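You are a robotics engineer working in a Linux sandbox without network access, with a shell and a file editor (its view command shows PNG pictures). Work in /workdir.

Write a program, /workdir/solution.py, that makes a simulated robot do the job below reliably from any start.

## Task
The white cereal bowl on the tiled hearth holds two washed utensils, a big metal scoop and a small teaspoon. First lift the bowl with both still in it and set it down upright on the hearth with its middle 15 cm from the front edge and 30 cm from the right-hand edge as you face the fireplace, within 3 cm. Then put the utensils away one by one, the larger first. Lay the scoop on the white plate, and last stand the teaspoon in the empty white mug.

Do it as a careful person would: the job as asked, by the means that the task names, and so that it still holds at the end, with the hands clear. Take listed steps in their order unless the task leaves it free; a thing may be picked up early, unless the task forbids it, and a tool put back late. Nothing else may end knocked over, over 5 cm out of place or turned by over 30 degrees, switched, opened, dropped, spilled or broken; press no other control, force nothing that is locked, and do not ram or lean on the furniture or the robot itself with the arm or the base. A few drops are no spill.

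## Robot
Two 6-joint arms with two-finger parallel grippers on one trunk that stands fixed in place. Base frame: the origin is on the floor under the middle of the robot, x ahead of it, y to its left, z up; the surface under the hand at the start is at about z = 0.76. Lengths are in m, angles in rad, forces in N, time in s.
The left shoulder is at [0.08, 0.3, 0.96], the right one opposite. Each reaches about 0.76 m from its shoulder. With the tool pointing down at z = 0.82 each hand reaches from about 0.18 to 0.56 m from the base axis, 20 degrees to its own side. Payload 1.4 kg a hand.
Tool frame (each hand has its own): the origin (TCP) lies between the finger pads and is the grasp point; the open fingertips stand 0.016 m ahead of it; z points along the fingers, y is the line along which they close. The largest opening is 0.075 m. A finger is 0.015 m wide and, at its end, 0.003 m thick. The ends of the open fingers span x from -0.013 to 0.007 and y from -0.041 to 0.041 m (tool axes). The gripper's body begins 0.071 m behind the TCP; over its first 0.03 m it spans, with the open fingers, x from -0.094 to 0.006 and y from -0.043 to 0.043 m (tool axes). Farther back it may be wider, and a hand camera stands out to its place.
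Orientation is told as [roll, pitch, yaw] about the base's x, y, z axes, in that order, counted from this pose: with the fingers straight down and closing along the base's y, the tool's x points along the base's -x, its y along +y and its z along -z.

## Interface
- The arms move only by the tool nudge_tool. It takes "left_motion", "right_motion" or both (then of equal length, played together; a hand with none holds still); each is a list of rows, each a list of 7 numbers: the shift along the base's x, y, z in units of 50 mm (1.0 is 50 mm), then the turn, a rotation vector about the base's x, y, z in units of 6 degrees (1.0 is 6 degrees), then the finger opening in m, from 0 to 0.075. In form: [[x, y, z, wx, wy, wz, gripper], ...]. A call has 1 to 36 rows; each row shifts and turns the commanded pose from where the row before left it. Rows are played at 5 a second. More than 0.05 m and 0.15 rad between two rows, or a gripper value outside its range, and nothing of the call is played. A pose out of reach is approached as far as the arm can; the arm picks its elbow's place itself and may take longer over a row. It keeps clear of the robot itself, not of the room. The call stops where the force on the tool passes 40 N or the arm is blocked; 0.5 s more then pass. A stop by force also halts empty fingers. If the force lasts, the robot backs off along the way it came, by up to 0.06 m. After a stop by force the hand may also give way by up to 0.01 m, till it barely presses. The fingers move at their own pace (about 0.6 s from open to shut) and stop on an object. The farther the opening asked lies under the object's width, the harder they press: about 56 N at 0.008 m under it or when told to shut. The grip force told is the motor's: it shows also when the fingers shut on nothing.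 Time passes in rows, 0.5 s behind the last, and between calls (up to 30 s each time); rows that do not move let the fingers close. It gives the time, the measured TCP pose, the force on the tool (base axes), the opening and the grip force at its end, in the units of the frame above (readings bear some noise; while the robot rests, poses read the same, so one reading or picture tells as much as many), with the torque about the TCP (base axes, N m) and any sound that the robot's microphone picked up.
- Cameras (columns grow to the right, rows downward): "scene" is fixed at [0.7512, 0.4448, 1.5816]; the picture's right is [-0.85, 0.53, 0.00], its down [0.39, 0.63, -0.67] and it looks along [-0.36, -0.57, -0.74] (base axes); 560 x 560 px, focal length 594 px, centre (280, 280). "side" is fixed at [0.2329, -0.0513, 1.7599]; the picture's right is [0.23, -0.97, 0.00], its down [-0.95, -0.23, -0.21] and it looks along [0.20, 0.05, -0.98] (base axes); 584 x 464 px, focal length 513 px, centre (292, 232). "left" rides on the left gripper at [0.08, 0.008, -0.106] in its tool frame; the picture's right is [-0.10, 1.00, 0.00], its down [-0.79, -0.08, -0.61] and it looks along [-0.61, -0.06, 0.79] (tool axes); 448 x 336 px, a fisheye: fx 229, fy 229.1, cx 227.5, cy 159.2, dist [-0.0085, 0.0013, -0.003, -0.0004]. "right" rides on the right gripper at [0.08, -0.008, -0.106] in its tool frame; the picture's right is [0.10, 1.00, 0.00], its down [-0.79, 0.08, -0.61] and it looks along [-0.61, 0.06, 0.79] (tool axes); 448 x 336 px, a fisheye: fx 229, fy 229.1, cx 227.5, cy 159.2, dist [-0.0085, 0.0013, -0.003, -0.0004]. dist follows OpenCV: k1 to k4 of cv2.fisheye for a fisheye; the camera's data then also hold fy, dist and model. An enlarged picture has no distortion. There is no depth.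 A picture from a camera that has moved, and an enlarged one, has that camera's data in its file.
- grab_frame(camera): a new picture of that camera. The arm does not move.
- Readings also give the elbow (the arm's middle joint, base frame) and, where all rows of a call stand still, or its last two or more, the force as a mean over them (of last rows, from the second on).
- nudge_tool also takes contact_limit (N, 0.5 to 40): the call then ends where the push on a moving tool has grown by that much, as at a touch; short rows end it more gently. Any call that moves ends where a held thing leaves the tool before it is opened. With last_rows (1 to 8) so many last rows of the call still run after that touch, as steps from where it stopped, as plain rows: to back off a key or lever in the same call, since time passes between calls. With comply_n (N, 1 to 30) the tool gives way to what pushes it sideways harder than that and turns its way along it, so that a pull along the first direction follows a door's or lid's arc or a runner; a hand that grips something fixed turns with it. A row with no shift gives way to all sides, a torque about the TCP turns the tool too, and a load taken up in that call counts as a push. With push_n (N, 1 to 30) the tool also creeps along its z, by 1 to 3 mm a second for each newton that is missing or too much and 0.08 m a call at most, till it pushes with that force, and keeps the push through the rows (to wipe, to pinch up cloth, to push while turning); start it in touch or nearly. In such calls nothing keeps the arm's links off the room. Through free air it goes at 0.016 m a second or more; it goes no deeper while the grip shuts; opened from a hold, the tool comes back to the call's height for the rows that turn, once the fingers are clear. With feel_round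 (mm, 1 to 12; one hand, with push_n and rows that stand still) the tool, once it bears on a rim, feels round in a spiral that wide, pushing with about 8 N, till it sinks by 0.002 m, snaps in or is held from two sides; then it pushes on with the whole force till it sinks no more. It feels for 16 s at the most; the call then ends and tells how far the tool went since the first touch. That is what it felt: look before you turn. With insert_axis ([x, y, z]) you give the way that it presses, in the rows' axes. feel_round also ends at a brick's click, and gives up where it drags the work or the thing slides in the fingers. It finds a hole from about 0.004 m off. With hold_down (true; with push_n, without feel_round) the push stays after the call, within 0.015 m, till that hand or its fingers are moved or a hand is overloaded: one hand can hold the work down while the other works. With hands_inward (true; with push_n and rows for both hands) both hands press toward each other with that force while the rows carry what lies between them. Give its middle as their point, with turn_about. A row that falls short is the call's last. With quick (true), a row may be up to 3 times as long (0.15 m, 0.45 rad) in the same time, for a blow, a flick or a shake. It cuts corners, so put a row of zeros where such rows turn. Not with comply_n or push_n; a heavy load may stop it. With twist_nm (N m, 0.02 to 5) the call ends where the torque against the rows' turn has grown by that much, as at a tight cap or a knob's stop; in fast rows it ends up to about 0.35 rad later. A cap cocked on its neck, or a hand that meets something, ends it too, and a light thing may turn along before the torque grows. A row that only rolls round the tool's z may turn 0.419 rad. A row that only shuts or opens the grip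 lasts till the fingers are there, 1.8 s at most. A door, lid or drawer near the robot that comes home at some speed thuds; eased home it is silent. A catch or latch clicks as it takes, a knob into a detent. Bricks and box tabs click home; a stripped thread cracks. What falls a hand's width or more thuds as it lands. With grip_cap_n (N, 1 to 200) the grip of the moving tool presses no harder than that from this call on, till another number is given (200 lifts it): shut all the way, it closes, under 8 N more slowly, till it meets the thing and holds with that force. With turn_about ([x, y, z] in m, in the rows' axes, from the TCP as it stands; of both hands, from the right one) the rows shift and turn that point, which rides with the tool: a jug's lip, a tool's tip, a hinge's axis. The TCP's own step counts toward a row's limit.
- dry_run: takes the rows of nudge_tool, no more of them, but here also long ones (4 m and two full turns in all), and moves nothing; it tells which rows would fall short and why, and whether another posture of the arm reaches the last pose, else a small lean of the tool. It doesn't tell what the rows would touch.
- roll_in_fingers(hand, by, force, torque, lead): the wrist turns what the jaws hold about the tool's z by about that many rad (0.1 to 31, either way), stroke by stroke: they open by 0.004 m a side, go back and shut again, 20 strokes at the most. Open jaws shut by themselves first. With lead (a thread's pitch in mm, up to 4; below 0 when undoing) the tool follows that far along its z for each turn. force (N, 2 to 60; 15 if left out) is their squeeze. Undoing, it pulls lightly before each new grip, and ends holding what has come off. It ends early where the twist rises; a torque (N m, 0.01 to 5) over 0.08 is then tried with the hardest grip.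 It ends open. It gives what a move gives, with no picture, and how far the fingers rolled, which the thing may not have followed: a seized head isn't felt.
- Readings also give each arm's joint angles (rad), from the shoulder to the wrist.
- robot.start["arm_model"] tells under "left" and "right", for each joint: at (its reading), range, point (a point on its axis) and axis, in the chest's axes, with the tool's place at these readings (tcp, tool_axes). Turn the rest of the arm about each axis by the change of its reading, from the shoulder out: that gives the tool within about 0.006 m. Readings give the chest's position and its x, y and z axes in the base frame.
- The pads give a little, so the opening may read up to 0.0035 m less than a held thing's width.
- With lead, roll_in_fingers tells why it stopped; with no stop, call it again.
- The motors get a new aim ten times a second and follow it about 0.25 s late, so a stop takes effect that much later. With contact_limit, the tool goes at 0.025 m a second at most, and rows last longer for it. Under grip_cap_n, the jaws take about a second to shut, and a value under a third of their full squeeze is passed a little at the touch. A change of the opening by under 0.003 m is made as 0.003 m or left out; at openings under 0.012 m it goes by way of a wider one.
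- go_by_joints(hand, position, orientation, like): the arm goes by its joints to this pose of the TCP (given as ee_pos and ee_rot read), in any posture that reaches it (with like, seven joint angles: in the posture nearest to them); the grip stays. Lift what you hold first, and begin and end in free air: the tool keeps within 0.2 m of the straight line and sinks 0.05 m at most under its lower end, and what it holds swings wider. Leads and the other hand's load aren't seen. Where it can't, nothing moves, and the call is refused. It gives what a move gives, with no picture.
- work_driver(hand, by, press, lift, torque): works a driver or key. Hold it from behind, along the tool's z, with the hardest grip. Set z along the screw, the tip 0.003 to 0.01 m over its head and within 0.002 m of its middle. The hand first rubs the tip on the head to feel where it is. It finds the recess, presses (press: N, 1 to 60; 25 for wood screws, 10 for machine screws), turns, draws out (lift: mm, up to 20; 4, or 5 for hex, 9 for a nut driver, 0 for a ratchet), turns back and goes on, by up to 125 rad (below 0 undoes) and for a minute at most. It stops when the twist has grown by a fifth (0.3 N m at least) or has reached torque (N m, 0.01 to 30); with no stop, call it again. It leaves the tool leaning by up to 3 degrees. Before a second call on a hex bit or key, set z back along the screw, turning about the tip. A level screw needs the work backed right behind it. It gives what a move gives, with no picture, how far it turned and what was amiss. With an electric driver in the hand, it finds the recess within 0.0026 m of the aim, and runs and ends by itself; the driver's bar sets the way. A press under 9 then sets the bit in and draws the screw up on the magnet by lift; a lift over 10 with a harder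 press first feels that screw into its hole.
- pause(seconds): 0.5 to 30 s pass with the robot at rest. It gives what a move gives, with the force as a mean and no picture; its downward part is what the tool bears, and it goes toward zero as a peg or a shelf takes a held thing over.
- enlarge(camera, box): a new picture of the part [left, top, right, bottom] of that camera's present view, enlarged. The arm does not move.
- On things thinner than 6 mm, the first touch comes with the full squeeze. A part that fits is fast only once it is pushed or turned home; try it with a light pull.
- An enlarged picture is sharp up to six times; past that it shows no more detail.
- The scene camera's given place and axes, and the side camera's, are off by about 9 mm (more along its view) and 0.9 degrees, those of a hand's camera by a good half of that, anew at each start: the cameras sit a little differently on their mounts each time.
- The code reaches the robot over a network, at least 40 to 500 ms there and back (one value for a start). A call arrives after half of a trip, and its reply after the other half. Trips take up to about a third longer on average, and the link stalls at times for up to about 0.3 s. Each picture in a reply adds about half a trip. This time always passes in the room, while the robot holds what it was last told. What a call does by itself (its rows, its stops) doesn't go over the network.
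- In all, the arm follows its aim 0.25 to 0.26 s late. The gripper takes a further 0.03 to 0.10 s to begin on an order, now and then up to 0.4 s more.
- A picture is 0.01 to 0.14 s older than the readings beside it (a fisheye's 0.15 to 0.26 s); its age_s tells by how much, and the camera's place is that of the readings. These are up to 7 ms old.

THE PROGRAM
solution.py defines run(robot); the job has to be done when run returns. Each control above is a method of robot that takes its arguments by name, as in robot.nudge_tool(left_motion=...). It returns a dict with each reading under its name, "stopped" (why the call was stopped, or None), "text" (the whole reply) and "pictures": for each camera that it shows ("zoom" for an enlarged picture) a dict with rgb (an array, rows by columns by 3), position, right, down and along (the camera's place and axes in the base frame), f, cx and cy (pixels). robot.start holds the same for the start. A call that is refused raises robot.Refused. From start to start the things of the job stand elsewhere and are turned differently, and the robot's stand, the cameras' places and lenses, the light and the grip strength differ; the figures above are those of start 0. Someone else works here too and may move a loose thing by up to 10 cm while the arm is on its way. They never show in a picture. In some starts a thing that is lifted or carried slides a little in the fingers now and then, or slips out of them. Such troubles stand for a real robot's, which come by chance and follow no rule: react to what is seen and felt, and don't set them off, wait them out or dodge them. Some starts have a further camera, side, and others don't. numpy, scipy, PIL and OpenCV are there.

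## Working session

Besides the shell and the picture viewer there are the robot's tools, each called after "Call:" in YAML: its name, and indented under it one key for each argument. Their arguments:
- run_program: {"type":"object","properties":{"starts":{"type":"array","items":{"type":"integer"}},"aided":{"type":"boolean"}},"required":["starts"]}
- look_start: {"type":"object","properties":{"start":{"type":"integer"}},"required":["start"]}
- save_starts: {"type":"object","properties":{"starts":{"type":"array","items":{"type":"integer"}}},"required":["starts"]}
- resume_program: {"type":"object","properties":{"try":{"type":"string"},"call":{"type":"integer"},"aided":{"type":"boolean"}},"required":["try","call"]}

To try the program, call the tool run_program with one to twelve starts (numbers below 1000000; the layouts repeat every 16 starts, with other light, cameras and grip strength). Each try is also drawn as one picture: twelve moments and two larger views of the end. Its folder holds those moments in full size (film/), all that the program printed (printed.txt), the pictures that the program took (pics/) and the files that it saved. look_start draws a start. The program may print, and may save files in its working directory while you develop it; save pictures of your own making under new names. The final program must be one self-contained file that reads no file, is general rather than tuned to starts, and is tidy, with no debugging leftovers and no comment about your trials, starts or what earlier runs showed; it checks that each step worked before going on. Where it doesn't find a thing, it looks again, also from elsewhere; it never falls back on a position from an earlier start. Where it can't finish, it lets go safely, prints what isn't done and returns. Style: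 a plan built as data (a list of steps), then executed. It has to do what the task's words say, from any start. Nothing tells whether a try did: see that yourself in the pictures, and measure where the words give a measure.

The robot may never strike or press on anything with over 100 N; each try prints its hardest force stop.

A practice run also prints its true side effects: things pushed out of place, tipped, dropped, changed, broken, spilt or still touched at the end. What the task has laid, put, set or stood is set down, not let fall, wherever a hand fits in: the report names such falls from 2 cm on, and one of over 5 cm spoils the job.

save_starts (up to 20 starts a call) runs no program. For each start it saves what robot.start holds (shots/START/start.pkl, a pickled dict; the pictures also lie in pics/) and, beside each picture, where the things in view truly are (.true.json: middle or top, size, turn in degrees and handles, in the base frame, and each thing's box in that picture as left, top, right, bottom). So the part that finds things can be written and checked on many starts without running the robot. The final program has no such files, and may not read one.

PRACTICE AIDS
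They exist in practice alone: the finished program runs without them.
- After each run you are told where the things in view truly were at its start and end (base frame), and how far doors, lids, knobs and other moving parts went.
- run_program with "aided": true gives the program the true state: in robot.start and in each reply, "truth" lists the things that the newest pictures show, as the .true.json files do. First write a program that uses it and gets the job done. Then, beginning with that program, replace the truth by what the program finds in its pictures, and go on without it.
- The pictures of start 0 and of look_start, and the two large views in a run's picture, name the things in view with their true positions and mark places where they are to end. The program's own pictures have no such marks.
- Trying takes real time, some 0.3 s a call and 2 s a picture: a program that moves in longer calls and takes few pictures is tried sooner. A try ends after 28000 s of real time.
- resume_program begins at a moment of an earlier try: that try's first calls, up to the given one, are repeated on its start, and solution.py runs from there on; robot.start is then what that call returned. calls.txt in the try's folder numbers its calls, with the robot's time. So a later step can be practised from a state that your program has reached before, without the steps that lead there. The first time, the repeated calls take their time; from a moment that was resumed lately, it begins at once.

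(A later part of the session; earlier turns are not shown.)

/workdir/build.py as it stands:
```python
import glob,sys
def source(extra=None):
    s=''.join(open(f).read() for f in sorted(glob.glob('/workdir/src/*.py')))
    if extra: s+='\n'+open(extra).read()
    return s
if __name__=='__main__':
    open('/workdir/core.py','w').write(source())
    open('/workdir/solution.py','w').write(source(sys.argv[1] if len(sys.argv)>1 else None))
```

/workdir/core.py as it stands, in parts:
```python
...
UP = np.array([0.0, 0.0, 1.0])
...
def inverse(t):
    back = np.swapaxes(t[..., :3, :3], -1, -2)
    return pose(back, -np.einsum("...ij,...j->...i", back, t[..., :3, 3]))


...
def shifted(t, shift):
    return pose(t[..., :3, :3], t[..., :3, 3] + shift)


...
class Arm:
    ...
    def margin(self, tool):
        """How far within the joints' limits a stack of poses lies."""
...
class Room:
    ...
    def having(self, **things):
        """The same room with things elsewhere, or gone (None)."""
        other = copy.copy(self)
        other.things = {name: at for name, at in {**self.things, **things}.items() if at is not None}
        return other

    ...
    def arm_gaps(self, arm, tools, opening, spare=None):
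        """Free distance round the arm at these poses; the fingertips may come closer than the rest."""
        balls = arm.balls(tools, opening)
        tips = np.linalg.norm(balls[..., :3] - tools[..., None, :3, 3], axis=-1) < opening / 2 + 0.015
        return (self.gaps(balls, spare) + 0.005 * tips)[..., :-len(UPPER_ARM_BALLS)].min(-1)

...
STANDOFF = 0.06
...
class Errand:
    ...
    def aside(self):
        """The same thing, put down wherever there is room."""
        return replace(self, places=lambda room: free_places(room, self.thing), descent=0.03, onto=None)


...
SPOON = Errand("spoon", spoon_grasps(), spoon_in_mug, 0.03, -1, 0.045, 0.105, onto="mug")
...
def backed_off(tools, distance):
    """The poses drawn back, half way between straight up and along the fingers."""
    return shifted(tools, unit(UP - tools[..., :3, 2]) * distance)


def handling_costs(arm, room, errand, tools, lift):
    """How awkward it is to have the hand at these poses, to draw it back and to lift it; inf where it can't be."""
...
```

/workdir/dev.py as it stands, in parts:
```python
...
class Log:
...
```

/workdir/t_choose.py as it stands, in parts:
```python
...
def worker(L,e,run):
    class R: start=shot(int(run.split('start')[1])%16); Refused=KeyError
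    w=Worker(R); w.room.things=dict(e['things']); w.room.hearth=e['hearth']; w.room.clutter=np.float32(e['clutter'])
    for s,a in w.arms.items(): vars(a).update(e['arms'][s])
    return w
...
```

```bash
cd /workdir && grep -v "find_standing\|hand view" runs/027_start3/log.txt | cut -c1-190 | sed -n '/choose spoon/,$p' | head -130; cat t_choose.py dev.py show.py
```

```text
[128 t=296]  > choose spoon
[128 t=296]  < choose None 0s
[128 t=296]  > choose spoon
[128 t=296]  < choose None 1s
[128 t=296]  > choose spoon
[128 t=296]  < choose Way(right cost4.52 grasp[-0.051  0.     0.014] place(0.500 -0.000 0.765 hd30 dip-0 up1.00)) 3s
[128 t=296]  > take spoon Way(right cost4.52 grasp[-0.051  0.     0.014] place(0.500 -0.000 0.765 hd30 dip-0 up1.00))
[128 t=296]   route right [ 0.566 -0.097  0.889] cost0.00 top0.977 
[132 t=308]   #158 find_lying spoon v[68, 69, 67] sc1.01 seen1.89 ag0.81 2nd0.48 (0.633 -0.074 0.823 hd23 dip-6 up0.98) ERR(-2 -3 -2) yaw1 
[134 t=316]   reach miss [-0.743  0.246 -2.877 -0.129  0.302  0.04 ] F [-0.9 -1.2  1.4]
[136 t=320]   reach miss [-0.779  0.788 -0.254  0.011  0.055 -0.017] F [-7.9 -2.7  0.1]
[137 t=328]   fingers 0.0 w0.0022
[138 t=332]   play 19 tool [ 0.585 -0.092  0.867] F [3.3 1.5 2.8] w0.0022
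[139 t=336]   play 14 tool [ 0.585 -0.093  0.876] F [7.9 3.7 0.6] w0.0022
[139 t=336]  < take Way(right cost4.56 grasp[-0.051  0.     0.014] place(0.500 -0.000 0.765 hd30 dip-0 up1.00)) 3s
[139 t=336]  > bring spoon right [ 0.456 -0.026  0.779]
[139 t=336]   > look_round spoon right .
[144 t=336]    #166 find_held spoon v[71, 72, 70] sc0.53 seen1.30 ag0.69 2nd0.36 (0.631 -0.068 0.865 hd28 dip-6 up0.28) ERR(-3 -0 -2) yaw-4 
[144 t=336]   < look_round [] 5s
[144 t=336]  ! TROUBLE in bring the teaspoon can't be put down as it is held
[144 t=336]  > unburden spoon right
[144 t=336]   > bring spoon right
[144 t=336]    > look_round spoon right False
[149 t=336]     #174 find_held spoon v[76, 77, 75] sc0.57 seen1.27 ag0.70 2nd0.36 (0.631 -0.068 0.864 hd28 dip-5 up0.30) ERR(-3 -0 -2) yaw-4 
[149 t=336]    < look_round [] 4s
[149 t=336]   ! TROUBLE in bring the teaspoon can't be put down as it is held
[150 t=353]   play 11 tool [ 0.583 -0.091  0.837] F [-2.6 -0.6  1.1] w0.0022
[150 t=353]   > let_go spoon right
[151 t=354]    fingers 0.03 w0.0302
[152 t=357]  > park right
[152 t=357]   route right [ 0.28 -0.55  0.98] cost0.00 top0.980 
[153 t=361] ! TROUBLE in run_errand the teaspoon can't be put down as it is held
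[153 t=361] > take_stock
[157 t=361]  #191 find_lying scoop v[82, 83] sc0.56 seen1.37 ag0.75 2nd0.34 (0.538 0.469 0.787 hd71 dip-1 up0.99) ERR(-2 -4 -3) yaw1 
[159 t=361]  #192 find_lying spoon v[84, 85] sc0.83 seen1.46 ag0.89 2nd0.51 (0.632 -0.069 0.824 hd30 dip-6 up0.99) ERR(-1 -3 -2) yaw-1 
[159 t=361] > run_errand spoon
[159 t=361]  > choose spoon
[159 t=361]  < choose None 0s
[159 t=361]  > choose spoon
[159 t=361]  < choose None 1s
[159 t=361]  > choose spoon
[159 t=361]  < choose Way(right cost4.73 grasp[-0.043  0.     0.013] place(0.500 -0.000 0.765 hd30 dip-0 up1.00)) 3s
[159 t=361]  > take spoon Way(right cost4.73 grasp[-0.043  0.     0.013] place(0.500 -0.000 0.765 hd30 dip-0 up1.00))
[159 t=361]   route right [ 0.575 -0.105  0.887] cost0.00 top0.978 
[163 t=373]   #199 find_lying spoon v[87, 88, 86] sc1.03 seen1.86 ag0.84 2nd0.53 (0.632 -0.069 0.824 hd30 dip-7 up0.99) ERR(-2 -3 -2) yaw-1 
[165 t=381]   reach miss [ 0.549  0.01  -0.365  0.319  0.149 -0.243] F [-0.8 -0.8  1.6]
[167 t=385]   reach miss [-0.935  0.298  0.139 -0.045  0.083 -0.102] F [-5.3 -3.2  0.8]
[168 t=394]   fingers 0.0 w0.0072
[169 t=398]   play 19 tool [ 0.597 -0.09   0.873] F [-2.8 -1.   1.5] w0.0072
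[169 t=398]  < take Way(right cost4.78 grasp[-0.043  0.     0.013] place(0.500 -0.000 0.765 hd30 dip-0 up1.00)) 3s
[169 t=398]  > bring spoon right [ 0.463 -0.022  0.778]
[169 t=398]   > look_round spoon right .
[174 t=398]    #206 find_held spoon v[90, 91, 89] sc0.62 seen1.07 ag0.86 2nd0.37 (0.633 -0.068 0.864 hd30 dip-6 up0.99) ERR(-1 -3 -1) yaw-1 
[174 t=398]   < look_round [] 6s
[174 t=398]   route right [ 0.465 -0.02   0.809] cost0.14 top0.916 
[175 t=411]   play 13 tool [ 0.467 -0.021  0.814] F [-4.4 -2.4  1.6] w0.0072
[175 t=411]   > look_round spoon right .
[180 t=411]    #215 find_held spoon v[95, 96, 94] sc0.51 seen1.09 ag0.72 2nd0.32 (0.501 -0.002 0.801 hd31 dip-1 up1.00) ERR(-2 -3 -0) yaw0 
[180 t=411]   < look_round [] 5s
[180 t=411]   > set_down spoon right [ 0.465 -0.019  0.779]
[181 t=422]    play 5 tool [ 0.464 -0.021  0.804] F [-1.1 -1.   1.8] w0.0072
[181 t=422]    reach miss [-1.456 -2.006 -0.617 -0.082 -0.071  0.2  ] F [-1.1 -1.   1.8]
[182 t=424]    play 5 tool [ 0.464 -0.021  0.802] F [-1.8 -1.2  1.9] w0.0072
[183 t=426]    play 7 tool [ 0.468 -0.017  0.783] F [-1.4 -0.7  2.9] w0.0072
[184 t=427]    play 4 tool [ 0.467 -0.017  0.783] F [-0.6 -1.3  1.9] w0.0072
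[185 t=429]    play 4 tool [ 0.467 -0.018  0.782] F [ 1.2 -0.5  2.2] w0.0072
[185 t=429]    reach miss [ 2.075  1.051  1.251  0.553 -0.605 -0.123] F [ 1.2 -0.5  2.2]
[186 t=430]    play 6 tool [ 0.468 -0.018  0.782] F [-2.6 -2.8  1.1] w0.0072
[186 t=430]    > let_go spoon right
[187 t=433]     fingers 0.03 w0.0302
[188 t=435]  > park right
[188 t=435]   route right [ 0.28 -0.55  0.98] cost0.00 top0.980 
[189 t=439] > take_stock
[193 t=439]  #239 find_lying scoop v[101, 102] sc0.57 seen1.39 ag0.75 2nd0.35 (0.538 0.470 0.788 hd69 dip-4 up0.98) ERR(-2 -3 -3) yaw-0 
[195 t=439]  #240 find_lying spoon v[103, 104] sc0.73 seen1.43 ag0.83 2nd0.48 (0.502 0.001 0.766 hd30 dip-6 up0.99) ERR(-1 -3 -1) yaw0 
[195 t=439] > run_errand spoon
[195 t=439]  > choose spoon
[195 t=439]  < choose Way(left cost2.58 grasp[-0.051  0.     0.014] place(0.505 0.139 0.839 hd90 dip90 up0.00)) 0s
[195 t=439]  > take spoon Way(left cost2.58 grasp[-0.051  0.     0.014] place(0.505 0.139 0.839 hd90 dip90 up0.00))
[195 t=439]   route left [ 0.438 -0.031  0.831] cost0.14 top0.982 
[199 t=448]   #244 find_lying spoon v[106, 107, 105] sc0.88 seen1.90 ag0.75 2nd0.44 (0.503 0.001 0.766 hd30 dip-5 up0.99) ERR(-0 -2 -1) yaw0 
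[201 t=454]   reach miss [ 0.656 -0.02  -0.804 -0.151 -0.051  0.329] F [-1.4 -0.4  0.5]
[205 t=461]   reach miss [-0.101 -2.473  4.15  -0.009 -0.143 -0.572] F [-3.4  0.3  6.7]
[206 t=464]   fingers 0.0 w0.0079
[207 t=469]   play 22 tool [ 0.462 -0.026  0.816] F [-2.3  2.2  1.3] w0.0079
[207 t=469]  < take Way(left cost2.57 grasp[-0.051  0.     0.014] place(0.505 0.139 0.839 hd90 dip90 up0.00)) 1s
[207 t=469]  > bring spoon left [0.505 0.153 0.89 ]
[207 t=469]   > look_round spoon left .
[212 t=469]    #253 find_held spoon v[109, 110, 108] sc0.57 seen1.28 ag0.73 2nd0.34 (0.510 -0.003 0.805 hd28 dip-5 up1.00) ERR(-1 -3 -0) yaw0 
[212 t=469]   < look_round [] 7s
[212 t=469]   route left [0.493 0.218 0.997] cost0.24 top1.002 
[213 t=483]   play 25 tool [0.493 0.216 0.997] F [-4.3 -2.  -0.9] w0.0079
[213 t=483]   > look_round spoon left .
[218 t=483]    #262 find_held spoon v[114, 115, 113] sc0.28 seen0.91 ag0.61 2nd0.17 (0.507 0.202 0.940 hd21 dip76 up0.08) ERR(-0 -6 -1) yaw20 
[218 t=483]   < look_round [] 6s
[218 t=483]   > set_down spoon left [0.494 0.22  0.895]
[219 t=492]    play 6 tool [0.493 0.218 0.987] F [-8.4 -4.7 -1.5] w0.0079
[220 t=494]    play 5 tool [0.494 0.22  0.983] F [-2.9 -1.2 -0.4] w0.0079
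[220 t=494]    reach miss [ 0.693  0.432 -0.734  0.097  0.047  0.117] F [-2.9 -1.2 -0.4]
[221 t=498]    play 15 tool [0.496 0.219 0.918] F [ 0.1 -0.3  1.5] w0.0079
[222 t=500]    play 7 tool [0.493 0.219 0.894] F [-2.1 -1.5  1.1] w0.0079
[222 t=500]    reach miss [-0.95  -0.496 -2.277 -0.153  0.393  0.141] F [-2.1 -1.5  1.1]
[223 t=501]    play 4 tool [0.493 0.219 0.895] F [-4.  -0.9 -0.1] w0.0079
[223 t=501]    > let_go spoon left
[224 t=503]     fingers 0.03 w0.0302
[225 t=506]  > park left
[225 t=506]   route left [0.28 0.55 0.98] cost0.00 top0.980 
[226 t=510] > take_stock
[230 t=510]  #285 find_lying scoop v[120, 121] sc0.56 seen1.38 ag0.75 2nd0.33 (0.538 0.469 0.788 hd71 dip-1 up0.99) ERR(-2 -5 -2) yaw1 
[232 t=510]  #286 find_lying spoon v[122, 123] sc0.35 seen0.75 ag0.73 2nd0.14 (0.497 0.195 0.828 hd47 dip65 up0.40) ERR(-3 -3 -4) yaw-4 
[232 t=510]  #287 find_in_mug spoon v[122, 123] sc0.38 seen0.77 ag0.76 2nd0.17 (0.498 0.194 0.832 hd48 dip64 up0.42) ERR(-3 -3 -0) yaw-4 
[232 t=510] END pics 124 cpu 153.273536467 MB 321
"""t_choose.py RUN [nth]: redo a logged choice of a way for the bowl"""
from dev import *; from core import *; import sys,time
np.set_printoptions(precision=3,suppress=True,linewidth=200)
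def worker(L,e,run):
    class R: start=shot(int(run.split('start')[1])%16); Refused=KeyError
    w=Worker(R); w.room.things=dict(e['things']); w.room.hearth=e['hearth']; w.room.clutter=np.float32(e['clutter'])
    for s,a in w.arms.items(): vars(a).update(e['arms'][s])
    return w
if __name__=='__main__':
  for run in sys.argv[1:]:
    L=Log(run); e=next(e for e in L.log if e['tag']=='choose'); w=worker(L,e,run)
    if 'shaker' not in w.room.things:
        W=next(x['W'] for x in L.log if x.get('W') is not None); c=carry(W,np.array([e['truth']['salt shaker']['centre']]))[0]; w.room.things['shaker']=pose(np.eye(3),np.r_[c[:2],0.76])
    t=time.time(); arms=w.arms.values(); ol=outlook(arms,w.room); print(run,'outlook',ol.round(1))
    for way in all_ways(arms,w.room,BOWL,(bowl_at_goal(w.room)[0],ol),each=True)[:6]:
        start=w.room.things['bowl']@way.grasp; ends=shifted(np.array([start,way.place@way.grasp]),BOWL.rise*UP); load=w.load_of(BOWL,start)
        p,c=w.route(way.arm,*ends,load); k=np.argmin(np.abs(bowl_at_goal(w.room)[0]-way.place).sum((1,2)))
        print(' ',way.arm.side,f'cost{way.cost:.1f} (outlook {ol[k]:.1f}) route{c:.1f} top{p[:,2,3].max()-start[2,3]:.3f} spin{SPINS[k]/DEG:.0f} sag',sizes(way.arm.sag(start,load)),sizes(way.arm.sag(ends[1],load)),'margins',way.arm.margin(ends),'z',start[:3,2],way.grasp[:3,3])
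import pickle, json, glob, numpy as np, cv2, os
def shot(s): return pickle.load(open(f'/workdir/shots/{s}/start.pkl','rb'))
def truth(s):
    T={}
    for f in glob.glob(f'/workdir/shots/{s}/pics/000_*.true.json'):
        for t in json.load(open(f))['things']: T[t['name']]=t
    return T
def hearth_true(T):
    t=T['hearth front strip']; a=np.radians(t['yaw']+90)
    u=np.array([np.cos(a),np.sin(a)]); v=np.array([-u[1],u[0]])
    o=np.array(t['top'][:2])-0.145*u-0.95*v
    return o,a
def loadpic(path):
    path=path[:-4] if path.endswith('.png') else path
    d=json.load(open(path+'.json'))
    for k in ('position','right','down','along','dist'):
        if k in d: d[k]=np.array(d[k])
    d['rgb']=cv2.imread(path+'.png')[...,::-1].copy()
    return d
def proj(p,X):
    c=(X-p['position'])@np.array([p['right'],p['down'],p['along']]).T
    if 'dist' in p:
        r=np.hypot(c[...,0],c[...,1])+1e-12; th=np.arctan2(r,c[...,2]); k=p['dist']
        td=th*(1+k[0]*th**2+k[1]*th**4+k[2]*th**6+k[3]*th**8)
        return np.stack([p['cx']+p['f']*td*c[...,0]/r,p['cy']+p['fy']*td*c[...,1]/r],-1)
    z=np.maximum(c[...,2],1e-3)
    return np.stack([p['cx']+p['f']*c[...,0]/z,p['cy']+p['f']*c[...,1]/z],-1)

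def true_tiles(s):
    import core as C
    o,a=hearth_true(truth(s)); H=C.pose(C.turn(a*C.UP),[o[0],o[1],0.76]); return H@C.pose(np.eye(3),[0.1125,0.1055,0])
def loc_fixed(pic,G):
    import core as C
    v=C.View(pic); g=C.guess_tiles(v,np.array([0.55,0,0.76]))
    P,n,I=C.fit_to_tiles(v,g,v.told,(0.02,0.03))
    rel=C.inverse(G)@g; a=np.round(np.arctan2(rel[1,0],rel[0,0])/(np.pi/2))*np.pi/2
    T=G@C.pose(C.turn(a*C.UP),np.round(rel[:3,3]/C.TILE)*C.TILE)
    v.pose=T@C.inverse(g)@P; return v
def loc_hand(pic,G):
    import core as C
    v=C.View(pic); piv=v.place+0.13*v.told[:3,2]
    c=[C.fit_to_tiles(v,G,p,(0.015,0.05)) for p in C.search_tiles(v,G,v.told,piv,8.4*C.DEG)]
    P,n,I=max(c,key=lambda x:x[1]*(np.linalg.norm(x[0][:3,3]-v.told[:3,3])<0.05)); v.pose=P; v.n=n; return v
def zoom_of(z,v):
    import core as C
    w=C.View(z); w.pose=v.pose@C.inverse(v.told)@w.told; return w
def upright(v,X,half,size=600):
    """virtual upright camera aimed at X"""
    import core as C
    z=C.unit(X-v.place); x=C.unit(np.cross(z,C.UP)); y=np.cross(z,x)
    f=size/2*np.linalg.norm(X-v.place)/half
    pic=dict(rgb=np.zeros((size,size,3)),right=x,down=y,along=z,position=v.place,f=f,cx=size/2,cy=size/2)
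    w=C.View(pic); g=np.stack(np.meshgrid(np.arange(size),np.arange(size)),-1).astype(float)
    px=v.pixels(w.place+w.rays(g)); pic['rgb']=C.lookup(v.rgb,px)*v.inside(px,0)[...,None]
    return C.View(pic)
def bgr(v,g=0.7): return np.clip(255*(v.rgb[...,::-1]/255.)**g,0,255).astype(np.uint8).copy()
def dots(im,v,X,col=(0,255,0),r=1):
    for p in v.pixels(np.asarray(X).reshape(-1,3)):
        if np.all(np.abs(p)<5000): cv2.circle(im,(int(round(p[0]*8)),int(round(p[1]*8))),int(r*8),col,-1,cv2.LINE_AA,3)
def ticks(im,step=50):
    for x in range(0,im.shape[1],step):
        for y in range(0,im.shape[0],step):
            cv2.drawMarker(im,(x,y),(255,255,0),0,5,1)
            if x==0: cv2.putText(im,str(y),(3,y+4),0,0.35,(255,255,0),1)
            if y==0: cv2.putText(im,str(x),(x-8,12),0,0.35,(255,255,0),1)
def revive(d):
    import core as C
    pic=dict(rgb=d['rgb'],right=d['pose'][:3,0],down=d['pose'][:3,1],along=d['pose'][:3,2],position=d['pose'][:3,3],f=d['focal'][0],fy=d['focal'][1],cx=d['centre'][0]+0.5,cy=d['centre'][1]+0.5)
    if d['fisheye'] is not None: pic.update(model='fisheye',dist=d['fisheye'])
    v=C.View(pic); v.hidden=d['hidden'].astype(np.float32); v.camera=d['camera']; v.placed=d.get('placed'); return v
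def runlog(name):
    return pickle.load(open(glob.glob(f'/workdir/runs/{name}*/log.pkl')[0],'rb'))
class Log:
    def __init__(s,name):
        s.dir=f'/workdir/runs/{name}'; d=pickle.load(open(s.dir+'/log.pkl','rb')); s.log=d['log']; s.raw=d['views']; s.cache={}
    def view(s,i):
        if i not in s.cache:
            d=dict(s.raw[i]); d['rgb']=cv2.imdecode(d['rgb'],1); h,w=d['rgb'].shape[:2]; d['hidden']=np.unpackbits(d['hidden'])[:h*w].reshape(h,w); s.cache[i]=revive(d); s.cache[i].tiles=next(e['tiles'] for e in s.log if e['tag']=='hearth')
        return s.cache[i]
    def views(s,e): return [s.view(i) for i in (s.log[e] if isinstance(e,int) else e)['views']]
"""show.py RUN k k k ... : the views of these log entries, with the found outline drawn in"""
from dev import *; from core import *; import sys; from mont import mont
def draw(im,v,name,P,col=(0,255,0),k=1):
    sh=SHAPES[name]; p,w,l=sh.contour(carry(inverse(P),v.place[None]),1); X=carry(P,p[0]); dots(im,v,X[l[0]>0],col,k)
def crop(im,v,X,r,size=380):
    c=v.pixels(X); h=min(max(r*v.detail(X),20),260); k=size/2/h
    return cv2.warpAffine(im,np.array([[k,0,size/2-k*c[0]],[0,k,size/2-k*c[1]]]),(size,size),flags=cv2.INTER_CUBIC)
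if __name__=='__main__':
    L=Log(sys.argv[1]); ims=[]
    for k in sys.argv[2:]:
        if k[0]=='v':
            v=L.view(int(k[1:])); im=bgr(v); im=cv2.resize(im,(int(im.shape[1]*380/im.shape[0]),380),interpolation=cv2.INTER_AREA); cv2.putText(im,f'{k} {v.camera}',(3,14),0,0.45,(0,255,255),1); ims.append(im); continue
        e=L.log[int(k)]
        for i,v in zip(e['views'],L.views(e)):
            im=bgr(v); X=carry(e['at'],SHAPES[e['name']].middle[None])[0]
            if not v.shows(X): continue
            draw(im,v,e['name'],e['at'],k=0.6 if v.detail(X)<1500 else 1); im=crop(im,v,X,0.13)
            cv2.putText(im,f"#{k} {e['name']} v{i} {v.camera}",(3,14),0,0.45,(0,255,255),1); ims.append(im)
    mont(ims,'v/a.png',min(4,len(ims)) if ims[0].shape[1]<420 else 3)
```

```bash
cd /workdir && python build.py dbg.py && cat > t_bring.py <<'EOF'
from dev import *; from core import *; import sys
from t_choose import worker
np.set_printoptions(precision=3,suppress=True,linewidth=200)
run,k=sys.argv[1],int(sys.argv[2])
L=Log(run); e=L.log[k]
ch=[x for x in L.log[:k] if x['tag']=='choose'][-1]
br=[x for x in L.log[:k] if x['tag']=='bring'][-1]
w=worker(L,dict(br,clutter=ch['clutter']),run)
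tool,held=e['args']; 
arm=next(a for a in w.arms.values() if a.load)
name=e['name']; w.room.things={**e['things'],name:e['at']}
errand=SPOON if len(sys.argv)<4 else SPOON.aside()
grasp=inverse(e['at'])@tool
print('grasp',grasp)
places,costs=errand.places(w.room.having(**{name:None}))
tools=places@grasp
m=arm.margin(tools); print('n',len(places),'z ok',(tools[:,2,2]<0.35).sum(),'margin>0',(m>0).sum())
room=w.room.having(**{name:None})
for back,up in [(0, 0), (0, errand.descent), (STANDOFF, 0), (0.015, 0), (0.035, 0), (0, errand.descent / 2)]:
    t=shifted(backed_off(tools,back),up*UP); mm=arm.margin(t); g=room.arm_gaps(arm,t,errand.opening)
    ok=(m>0)&(tools[:,2,2]<0.35)
    print(back,up,'margin',np.sort(mm[ok])[::-1][:6],'gaps',np.sort(g[ok])[::-1][:6])
print(handling_costs(arm,room,replace(errand,roomy=0),tools,errand.descent).min())
EOF
OMP_NUM_THREADS=1 python t_bring.py 027_start9 136; OMP_NUM_THREADS=1 python t_bring.py 027_start3 166 a; cat src/e_body.py
```

```text
grasp [[ 0.962 -0.043 -0.27  -0.045]
 [ 0.272  0.239  0.932 -0.002]
 [ 0.024 -0.97   0.242  0.002]
 [ 0.     0.     0.     1.   ]]
n 168 z ok 114 margin>0 12
0 0 margin [0.262 0.167 0.159 0.126 0.12  0.092] gaps [0.003 0.003 0.002 0.002 0.002 0.002]
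0 0.105 margin [0.56  0.547 0.543 0.529 0.499 0.49 ] gaps [0.046 0.045 0.044 0.044 0.044 0.044]
0.06 0 margin [0.237 0.231 0.191 0.178 0.177 0.167] gaps [0.044 0.044 0.044 0.043 0.043 0.043]
0.015 0 margin [0.278 0.174 0.173 0.135 0.131 0.102] gaps [0.013 0.013 0.012 0.012 0.012 0.012]
0.035 0 margin [0.274 0.198 0.18  0.153 0.152 0.124] gaps [0.027 0.027 0.026 0.026 0.026 0.026]
0 0.0525 margin [0.349 0.334 0.321 0.313 0.309 0.301] gaps [0.034 0.032 0.032 0.032 0.032 0.032]
inf
grasp [[-0.868  0.075  0.492 -0.051]
 [-0.483  0.111 -0.869  0.015]
 [-0.12  -0.991 -0.06   0.004]
 [ 0.     0.     0.     1.   ]]
n 200 z ok 200 margin>0 33
0 0 margin [0.473 0.472 0.431 0.42  0.415 0.38 ] gaps [-0.03 -0.03 -0.03 -0.03 -0.03 -0.03]
0 0.03 margin [0.546 0.505 0.502 0.496 0.448 0.413] gaps [0. 0. 0. 0. 0. 0.]
0.06 0 margin [0.577 0.554 0.553 0.547 0.54  0.529] gaps [0.014 0.014 0.014 0.014 0.014 0.014]
0.015 0 margin [0.515 0.508 0.489 0.453 0.438 0.408] gaps [-0.019 -0.019 -0.019 -0.019 -0.019 -0.019]
0.035 0 margin [0.553 0.527 0.513 0.502 0.497 0.471] gaps [-0.004 -0.004 -0.004 -0.004 -0.004 -0.004]
0 0.015 margin [0.512 0.485 0.47  0.461 0.43  0.395] gaps [-0.015 -0.015 -0.015 -0.015 -0.015 -0.015]
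inf

# Balls (x, y, z, radius) that cover the hand, in the tool frame; a finger's y counts from its pad.
FINGER_BALLS = np.array(
    [(0, 0.002, 0.011, 0.0045), (-0.002, 0.003, 0.001, 0.006), (-0.002, 0.006, -0.013, 0.007),
     (-0.015, 0.006, -0.015, 0.007), (-0.003, 0.010, -0.030, 0.010), (-0.022, 0.010, -0.030, 0.009),
     (-0.004, 0.014, -0.046, 0.011), (-0.024, 0.014, -0.045, 0.011), (-0.042, 0.014, -0.044, 0.011)]
    + [(x, 0.016, z, 0.012) for x in (-0.005, -0.025, -0.045, -0.064, -0.083) for z in (-0.062, -0.082)])
PALM_BALLS = np.array(
    [(x, y, -0.086, 0.016) for x in (-0.009, -0.033, -0.056, -0.079) for y in (-0.028, 0, 0.028)]
    + [(-0.044, 0, -0.122, 0.033), (-0.044, 0, -0.166, 0.04), (-0.088, 0, -0.112, 0.021),
       (0.09, 0, -0.119, 0.026), (0.055, 0, -0.122, 0.014), (0.03, 0, -0.124, 0.012),
       (0.005, 0, -0.126, 0.012)])

# Balls on the arm: the share of each of the six joints' points in the ball's middle, and its radius.
UPPER_ARM_BALLS = [(0, 1 - k, k, 0, 0, 0, 0.045) for k in np.linspace(0, 0.8, 5)]
LIMB_BALLS = np.array(
    [(0, 0, 0, 0.5, 0.5, 0, 0.04), (0, 0, 0, 0, 1, 0, 0.056), (0, 0, 0, 0, 0, 1, 0.04)]
    + [(0, 0, 1 - k, k, 0, 0, 0.045) for k in np.linspace(0, 1, 6)] + UPPER_ARM_BALLS)


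def hand_balls(opening):
    finger = FINGER_BALLS + [0, opening / 2, 0, 0]
    return np.r_[finger, finger * [1, -1, 1, 1], PALM_BALLS]


# A finger's outline as its hand's camera sees it: up the outer side, over the tip, down the pad.
FINGER_OUTLINE = [(0.005, 0.016, -0.030), (0.005, 0.013, -0.023), (0.005, 0.0102, -0.017),
                  (0.005, 0.0077, -0.0105), (0.005, 0.0057, 0.002), (0.005, 0.0035, 0.0135),
                  (0.005, 0.0025, 0.0156), (0.005, 0.0005, 0.0156), (-0.0045, 0, 0.0152), (-0.011, 0, 0.009),
                  (-0.018, 0, 0.002), (-0.0215, 0, -0.0035)]


def finger_shift(views, mount, opening):
    """Where the fingers really are in the tool frame, from pictures taken with the hand wide open."""
    line = resampled(FINGER_OUTLINE, 0.0012) + [0, opening / 2, 0]
    lines = [line, line * [1, -1, 1]]
    points = np.concatenate(lines)
    tangents = np.concatenate([unit(np.gradient(part, axis=0)) for part in lines])
    lens = copy.copy(views[0])
    lens.pose = mount

    def scorer(blur):
        slopes = [view.slopes(blur) for view in views]

        def score(steps):
            pixels, normals = lens.outline(carry(nudged(np.eye(4), steps), points), tangents)
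            found = np.array([lookup(table, pixels) for table in slopes])
            across = found[..., :2] * normals[..., :1] + found[..., 2:] * normals[..., 1:]
            return np.tanh(np.linalg.norm(across * [2, 3], axis=-1)).mean((0, 2)) - 20 * np.sum(steps[:, 3:] ** 2, 1)
        return score

    shifts = combinations(*[np.arange(-0.02, 0.021, 0.002)] * 3, 0, 0, 0)
    step = shifts[np.concatenate([*map(scorer(2), np.array_split(shifts, 10))]).argmax()]
    for blur, spread in ((1.4, 0.0015), (0.7, 0.0005)):
        step, _ = climb(scorer(blur), step, [spread] * 3 + [0.004] * 3)
    return nudged(np.eye(4), step)
```

```bash
cd /workdir && cat t_routes.py; ls runs/027_start17 runs/027_start17/film; grep -v "find_standing\|hand view" runs/027_start17/log.txt | cut -c1-190 | sed -n '/choose bowl/,$p' | head -60
```

```text
"""t_routes.py LAYOUT...: plan the bowl's carry from the truth; draws v/a.png"""
from dev import *; from core import *; import sys,time
np.set_printoptions(precision=3,suppress=True,linewidth=200)
def true_worker(s):
    class R: start=shot(s); Refused=KeyError
    w=Worker(R); T=truth(s); o,a=hearth_true(T); w.room.hearth=pose(turn(a*UP),[o[0],o[1],0.76])
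    def at(n,name,yaw=True):
        t=T[n]; Rm=turn(t['yaw']*DEG*UP*yaw); c=np.array(t['centre']); P=pose(Rm,c-Rm@SHAPES[name].middle)
        if name not in UTENSILS: P[2,3]=0.76
        return P
    th=dict(bowl=at('cereal bowl','bowl',False),plate=at('side plate','plate'),mug=at('mug','mug'),scoop=at('popcorn scoop','scoop'),spoon=at('teaspoon','spoon'))
    H=w.room.hearth
    th['shaker']=pose(np.eye(3),th['bowl'][:3,3]+H[:3,:3]@[-0.02,-0.14,0]); th['glass']=H@pose(np.eye(3),[0.36,0.25,0])
    w.room.things=th
    for arm in w.arms.values(): arm.aim=arm.read=hand_pose(arm,*PARKED)
    return w
def draw(w,way,path,load):
    im=np.full((400,400,3),255,np.uint8); px=lambda p:(int(200-(p[1]-0.03)*380),int(400-(p[0]-0.05)*380))
    for k in range(0,len(path),3):
        for n,h in load.items():
            for b in carry(path[k]@h,SHAPES[n].balls[:,:3]): cv2.circle(im,px(b),1,(230,190,150) if n=='bowl' else (150,200,150),-1)
    for n,at in w.room.things.items():
        for b in carry(at,SHAPES[n].surface[::9]): cv2.circle(im,px(b),0,(0,0,0) if n not in load else (200,0,0),-1)
    for k in (0,10,20,30):
        for b in way.arm.balls(path[k],0.01):
            if b[2]-b[3]<0.9: cv2.circle(im,px(b),int(b[3]*380),(0,0,255),1)
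    return im
if __name__=='__main__':
  ims=[]
  for s in map(int,sys.argv[1:]):
    w=true_worker(s); t=time.time(); way=w.choose(BOWL); t=time.time()-t
    start=w.room.things['bowl']@way.grasp; ends=shifted(np.array([start,way.place@way.grasp]),BOWL.rise*UP); load=w.load_of(BOWL,start)
    p,c=w.route(way.arm,*ends,load); room=w.room.having(**dict.fromkeys(load))
    g={n:int(1000*min(r.arm_gaps(way.arm,p,0.01).min(),r.load_gaps(p,load,floor=False).min())) for n in room.things for r in [room.having(**{m:None for m in room.things if m!=n})]}
    print(s,way.arm.side,f'cost{way.cost:.1f} route{c:.1f} top{p[:,2,3].max()-start[2,3]:.3f} xz{way.grasp[2,0]:.2f} sag{sizes(way.arm.sag(start,load))[1]:.2f} margin{way.arm.margin(p).min():.2f}',{k:v for k,v in g.items() if v<35},f'{t:.0f}s',flush=True)
    im=draw(w,way,p,load); cv2.putText(im,str(s),(5,20),0,0.7,(0,0,0),2); ims.append(im)
  while len(ims)%4: ims.append(ims[0]*0)
  cv2.imwrite(f'v/routes{sys.argv[1]}.png',np.vstack([np.hstack(ims[k:k+4]) for k in range(0,len(ims),4)]))
runs/027_start17:
calls.txt
film
film.png
log.pkl
log.txt
pics
printed.txt
solution.py

runs/027_start17/film:
00_0s.png
01_31s.png
02_67s.png
03_107s.png
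04_128s.png
05_192s.png
06_291s.png
07_374s.png
08_504s.png
09_612s.png
10_817s.png
11_1037s.png
[24 t=44]  > choose bowl
[24 t=44]   route left [ 0.392 -0.221  0.845] cost0.70 top0.881 
[24 t=44]   route left [ 0.399 -0.204  0.845] cost0.74 top0.883 
[24 t=44]   route left [ 0.394 -0.215  0.845] cost0.75 top0.884 
[24 t=44]   route left [ 0.399 -0.204  0.845] cost0.70 top0.878 
[24 t=44]   route left [ 0.396 -0.21   0.845] cost0.72 top0.882 
[24 t=44]   route left [ 0.392 -0.221  0.845] cost0.73 top0.883 
[24 t=44]  < choose Way(left cost4.47 grasp[-0.047 -0.05   0.055] place(0.459 -0.236 0.760 hd-59 dip-0 up1.00)) 10s
[24 t=44]  > take bowl Way(left cost4.47 grasp[-0.047 -0.05   0.055] place(0.459 -0.236 0.760 hd-59 dip-0 up1.00))
[24 t=44]   route left [0.595 0.06  0.87 ] cost0.03 top0.980 
[30 t=94]   reach miss [ 0.104 -0.658 -1.168  0.151  0.339  0.152] F [-4.9  2.9  0.5]
[32 t=99]   reach miss [ 0.576 -0.878 -1.264  0.012 -0.158 -0.084] F [-0.8 -0.4  0.2]
[33 t=102]   fingers 0.0 w0.0108
[34 t=107]   play 23 tool [0.617 0.052 0.837] F [-2.2  1.6 -3.2] w0.0108 lag [0.041 0.124]
[34 t=107]  < take Way(left cost4.47 grasp[-0.047 -0.05   0.055] place(0.459 -0.236 0.760 hd-59 dip-0 up1.00)) 0s
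[34 t=107]  > bring bowl left [ 0.392 -0.221  0.815]
[34 t=107]   > look_round bowl left .
[39 t=107]    #36 find_held bowl v[18, 19, 17] sc0.33 seen0.85 ag0.65 2nd0.13 (0.667 0.103 0.790 hd-2 dip-2 up0.99) ERR(-4 -2 -1) 
[39 t=107]   < look_round [] 4s
[39 t=107]   route left [ 0.39  -0.221  0.843] cost0.76 top0.882 
[40 t=117]   STOP stopped in row 11 (left hand): the held thing left the tool; the commanded pose is now the measured one
[41 t=118]   play 36 tool [0.561 0.031 0.916] F [-0.8 -0.6 -0.4] w0.0000 lag [0. 0.]
[41 t=118]   > look_round bowl left .
[41 t=118]   ! TROUBLE in look_round the bowl is out of the fingers
[41 t=118]  ! TROUBLE in bring the bowl is out of the fingers
[41 t=118]  > unburden bowl left
[41 t=118]   > let_go bowl left
[42 t=120]    fingers 0.04 w0.0400
[43 t=123]  > park left
[43 t=123]   route left [0.28 0.55 0.98] cost0.00 top0.980 
[44 t=128] ! TROUBLE in run_errand the bowl is out of the fingers
[44 t=128] > take_stock
[48 t=128]  #54 find_lying scoop v[24, 25] sc0.01 seen1.27 ag0.22 2nd0.07 (0.631 0.109 0.862 hd119 dip-37 up-0.79) ERR(-50 -51 68) yaw-156 5s
[48 t=128]  > search scoop [<<run_path>.View object at 0x7f8e8cd3e680>, <<run_path>.View object at 0x7f8e8cd3e5b0>]
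[48 t=128]   > peer [0.656 0.054 0.837] 0
[48 t=128]    route right [0.602 0.03  0.92 ] cost0.00 top0.979 
[50 t=143]    > park right
[50 t=143]     route right [ 0.28 -0.55  0.98] cost0.00 top0.980 
[53 t=151]   #57 find_lying scoop v[26, 27, 28] sc-0.08 seen1.43 ag0.12 2nd0.06 (0.645 0.117 0.802 hd21 dip19 up-0.87) ERR(-65 -33 30) yaw106 8s
[55 t=151]   #58 find_lying scoop v[26, 29, 30] sc0.22 seen1.38 ag0.39 2nd0.11 (0.693 0.123 0.789 hd-83 dip1 up-0.71) ERR(0 3 9) yaw1 24s
[55 t=151]   > peer [0.691 0.145 0.79 ]
[55 t=151]    route left [0.604 0.189 0.939] cost0.00 top0.977 
[57 t=192]    > park left
[57 t=192]     route left [0.28 0.55 0.98] cost0.00 top0.980 
[60 t=198]   #61 find_lying scoop v[31, 32, 33] sc0.03 seen1.79 ag0.24 2nd0.15 (0.668 0.137 0.824 hd-103 dip-30 up-0.81) ERR(-17 15 32) yaw-18 6s
[60 t=198]   > peer [0.617 0.097 0.76 ] 1
[60 t=198]    route left [0.556 0.159 0.915] cost0.00 top0.977 
[62 t=210]    > park left
[62 t=210]     route left [0.28 0.55 0.98] cost0.00 top0.980 
[65 t=215]   #64 find_lying scoop v[34, 35, 36] sc0.01 seen1.72 ag0.17 2nd0.12 (0.636 0.039 0.813 hd-68 dip7 up0.95) ERR(-64 -83 34) yaw17 9s
[65 t=215]   > peer [0.417 0.036 0.76 ] 2
[65 t=215]    route left [0.406 0.019 0.937] cost0.00 top0.977 
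[67 t=230]    > park left
[67 t=230]     route left [0.28 0.55 0.98] cost0.00 top0.980 
[70 t=235]   #67 find_lying scoop v[37, 38, 39] sc0.06 seen0.31 ag0.47 2nd0.00 (0.671 0.054 0.840 hd-82 dip12 up0.98) ERR(-23 -66 62) yaw3 8s
[72 t=235]   #68 find_lying scoop v[37, 40, 41] sc0.09 seen1.67 ag0.24 2nd0.17 (0.281 -0.013 0.784 hd95 dip7 up0.82) ERR(-408 -178 5) yaw179 25s
[72 t=235]   > peer [ 0.282 -0.036  0.786]
[72 t=235]    route right [ 0.286 -0.041  0.888] cost0.00 top0.976 
[74 t=273]    > park right
[74 t=273]     route right [ 0.28 -0.55  0.98] cost0.00 top0.980 
```

View /workdir/v/a.png

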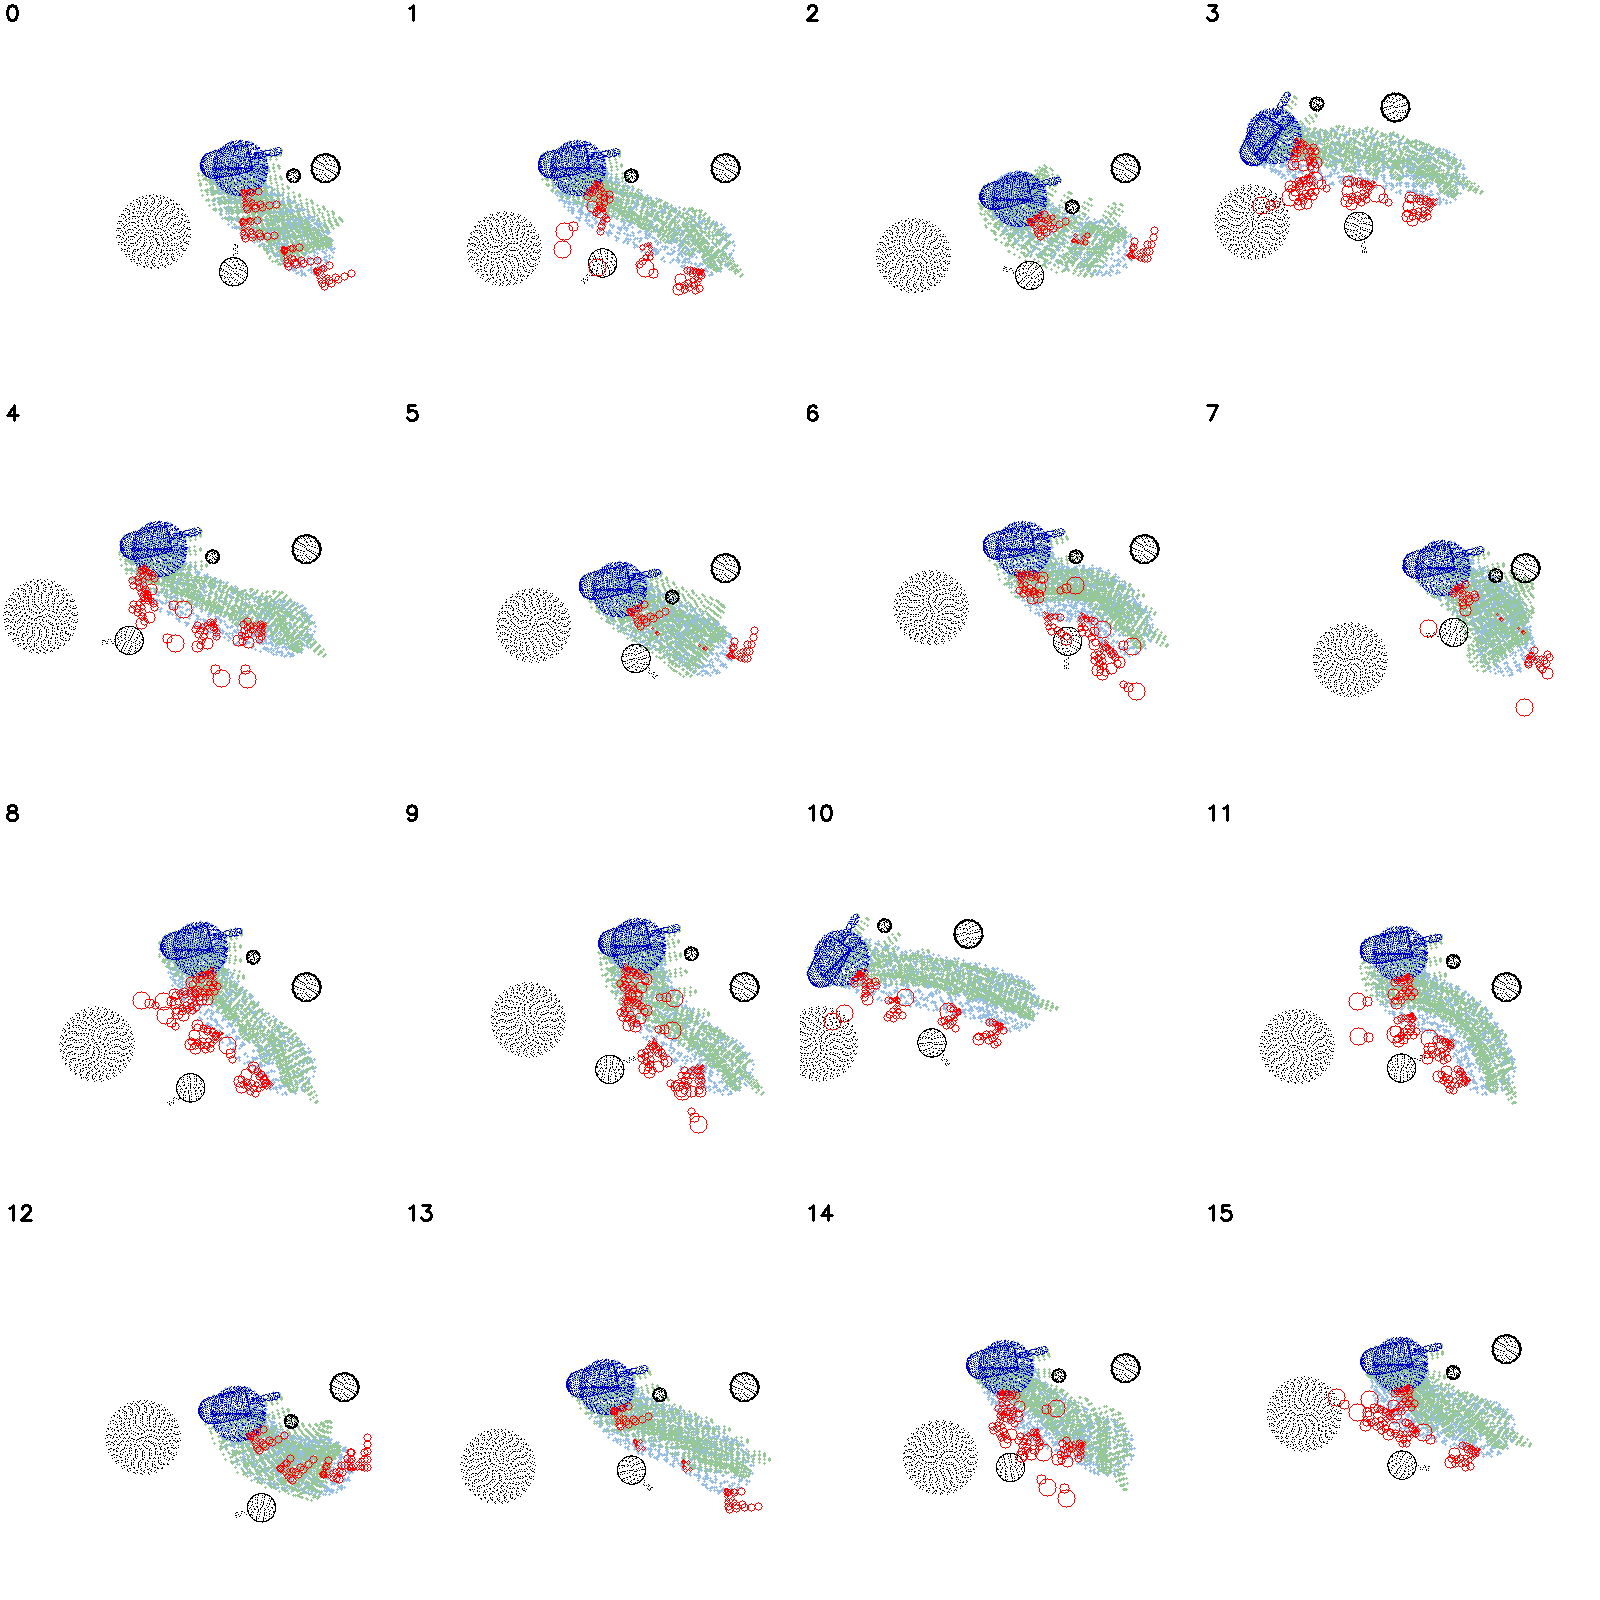

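```bash
cd /workdir && grep "find_standing bowl" runs/027_start17/log.txt | cut -c1-190 | head; python show.py 027_start17 v22 v23 v24 v25 v26 v31 && python - <<'EOF'
import sys; sys.path.insert(0,'/workdir')
from dev import *
L=Log('027_start17')
for n in ('cereal bowl','popcorn scoop','teaspoon'): print(L.log[54]['truth'][n])
EOF
```

```text
[18 t=44]  #11 find_standing bowl v[0, 1, 2, 3, 4, 5, 6, 7] sc0.58 seen3.10 ag0.38 2nd0.18 (0.664 0.103 0.760 hd0 dip-0 up1.00) ERR(-4 -3 0) 3s
[22 t=44]  #22 find_standing bowl v[10, 11] sc0.31 seen0.69 ag0.65 2nd0.15 (0.664 0.103 0.760 hd0 dip-0 up1.00) ERR(-4 -2 0) 
[28 t=89]   #29 find_standing bowl v[15, 16, 14] sc0.39 seen0.76 ag0.80 2nd0.13 (0.665 0.104 0.760 hd0 dip-0 up1.00) ERR(-3 -1 0) 
[46 t=128]  #51 find_standing bowl v[22, 23] sc0.21 seen0.67 ag0.56 2nd0.14 (0.617 0.097 0.760 hd-20 dip-0 up1.00) ERR(18 12 -14) 
[46 t=128]  #52 find_standing bowl v[22, 23] sc0.21 seen0.68 ag0.59 2nd0.14 (0.615 0.097 0.760 hd-20 dip-0 up1.00) ERR(17 12 -14) 
[91 t=344]  #84 find_standing bowl v[53, 54] sc0.21 seen0.67 ag0.57 2nd0.14 (0.617 0.097 0.760 hd-20 dip-0 up1.00) ERR(18 12 -14) 
[91 t=344]  #85 find_standing bowl v[53, 54] sc0.21 seen0.67 ag0.60 2nd0.14 (0.616 0.096 0.760 hd-20 dip-0 up1.00) ERR(17 11 -14) 
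[136 t=573]  #117 find_standing bowl v[84, 85] sc0.22 seen0.67 ag0.58 2nd0.15 (0.616 0.097 0.760 hd-20 dip-0 up1.00) ERR(18 12 -14) 
[136 t=573]  #118 find_standing bowl v[84, 85] sc0.22 seen0.67 ag0.58 2nd0.15 (0.616 0.097 0.760 hd-20 dip-0 up1.00) ERR(18 12 -14) 
[181 t=810]  #150 find_standing bowl v[115, 116] sc0.21 seen0.68 ag0.60 2nd0.14 (0.615 0.096 0.760 hd-20 dip-0 up1.00) ERR(16 12 -14) 
{'name': 'cereal bowl', 'centre': [0.591, 0.068, 0.808], 'size': [0.15, 0.148, 0.068], 'yaw': -88.0, 'tilt': 48, 'foot_top_z': [0.708, 0.908]}
{'name': 'popcorn scoop', 'centre': [0.683, 0.125, 0.781], 'size': [0.219, 0.075, 0.041], 'yaw': -85.0, 'tilt': 23, 'foot_top_z': [0.747, 0.816], 'handles': [[0.691, 0.06, 0.784]]}
{'name': 'teaspoon', 'centre': [0.634, 0.124, 0.782], 'size': [0.14, 0.029, 0.014], 'yaw': -97.0, 'tilt': 14, 'foot_top_z': [0.762, 0.802], 'handles': [[0.637, 0.143, 0.784]]}
```

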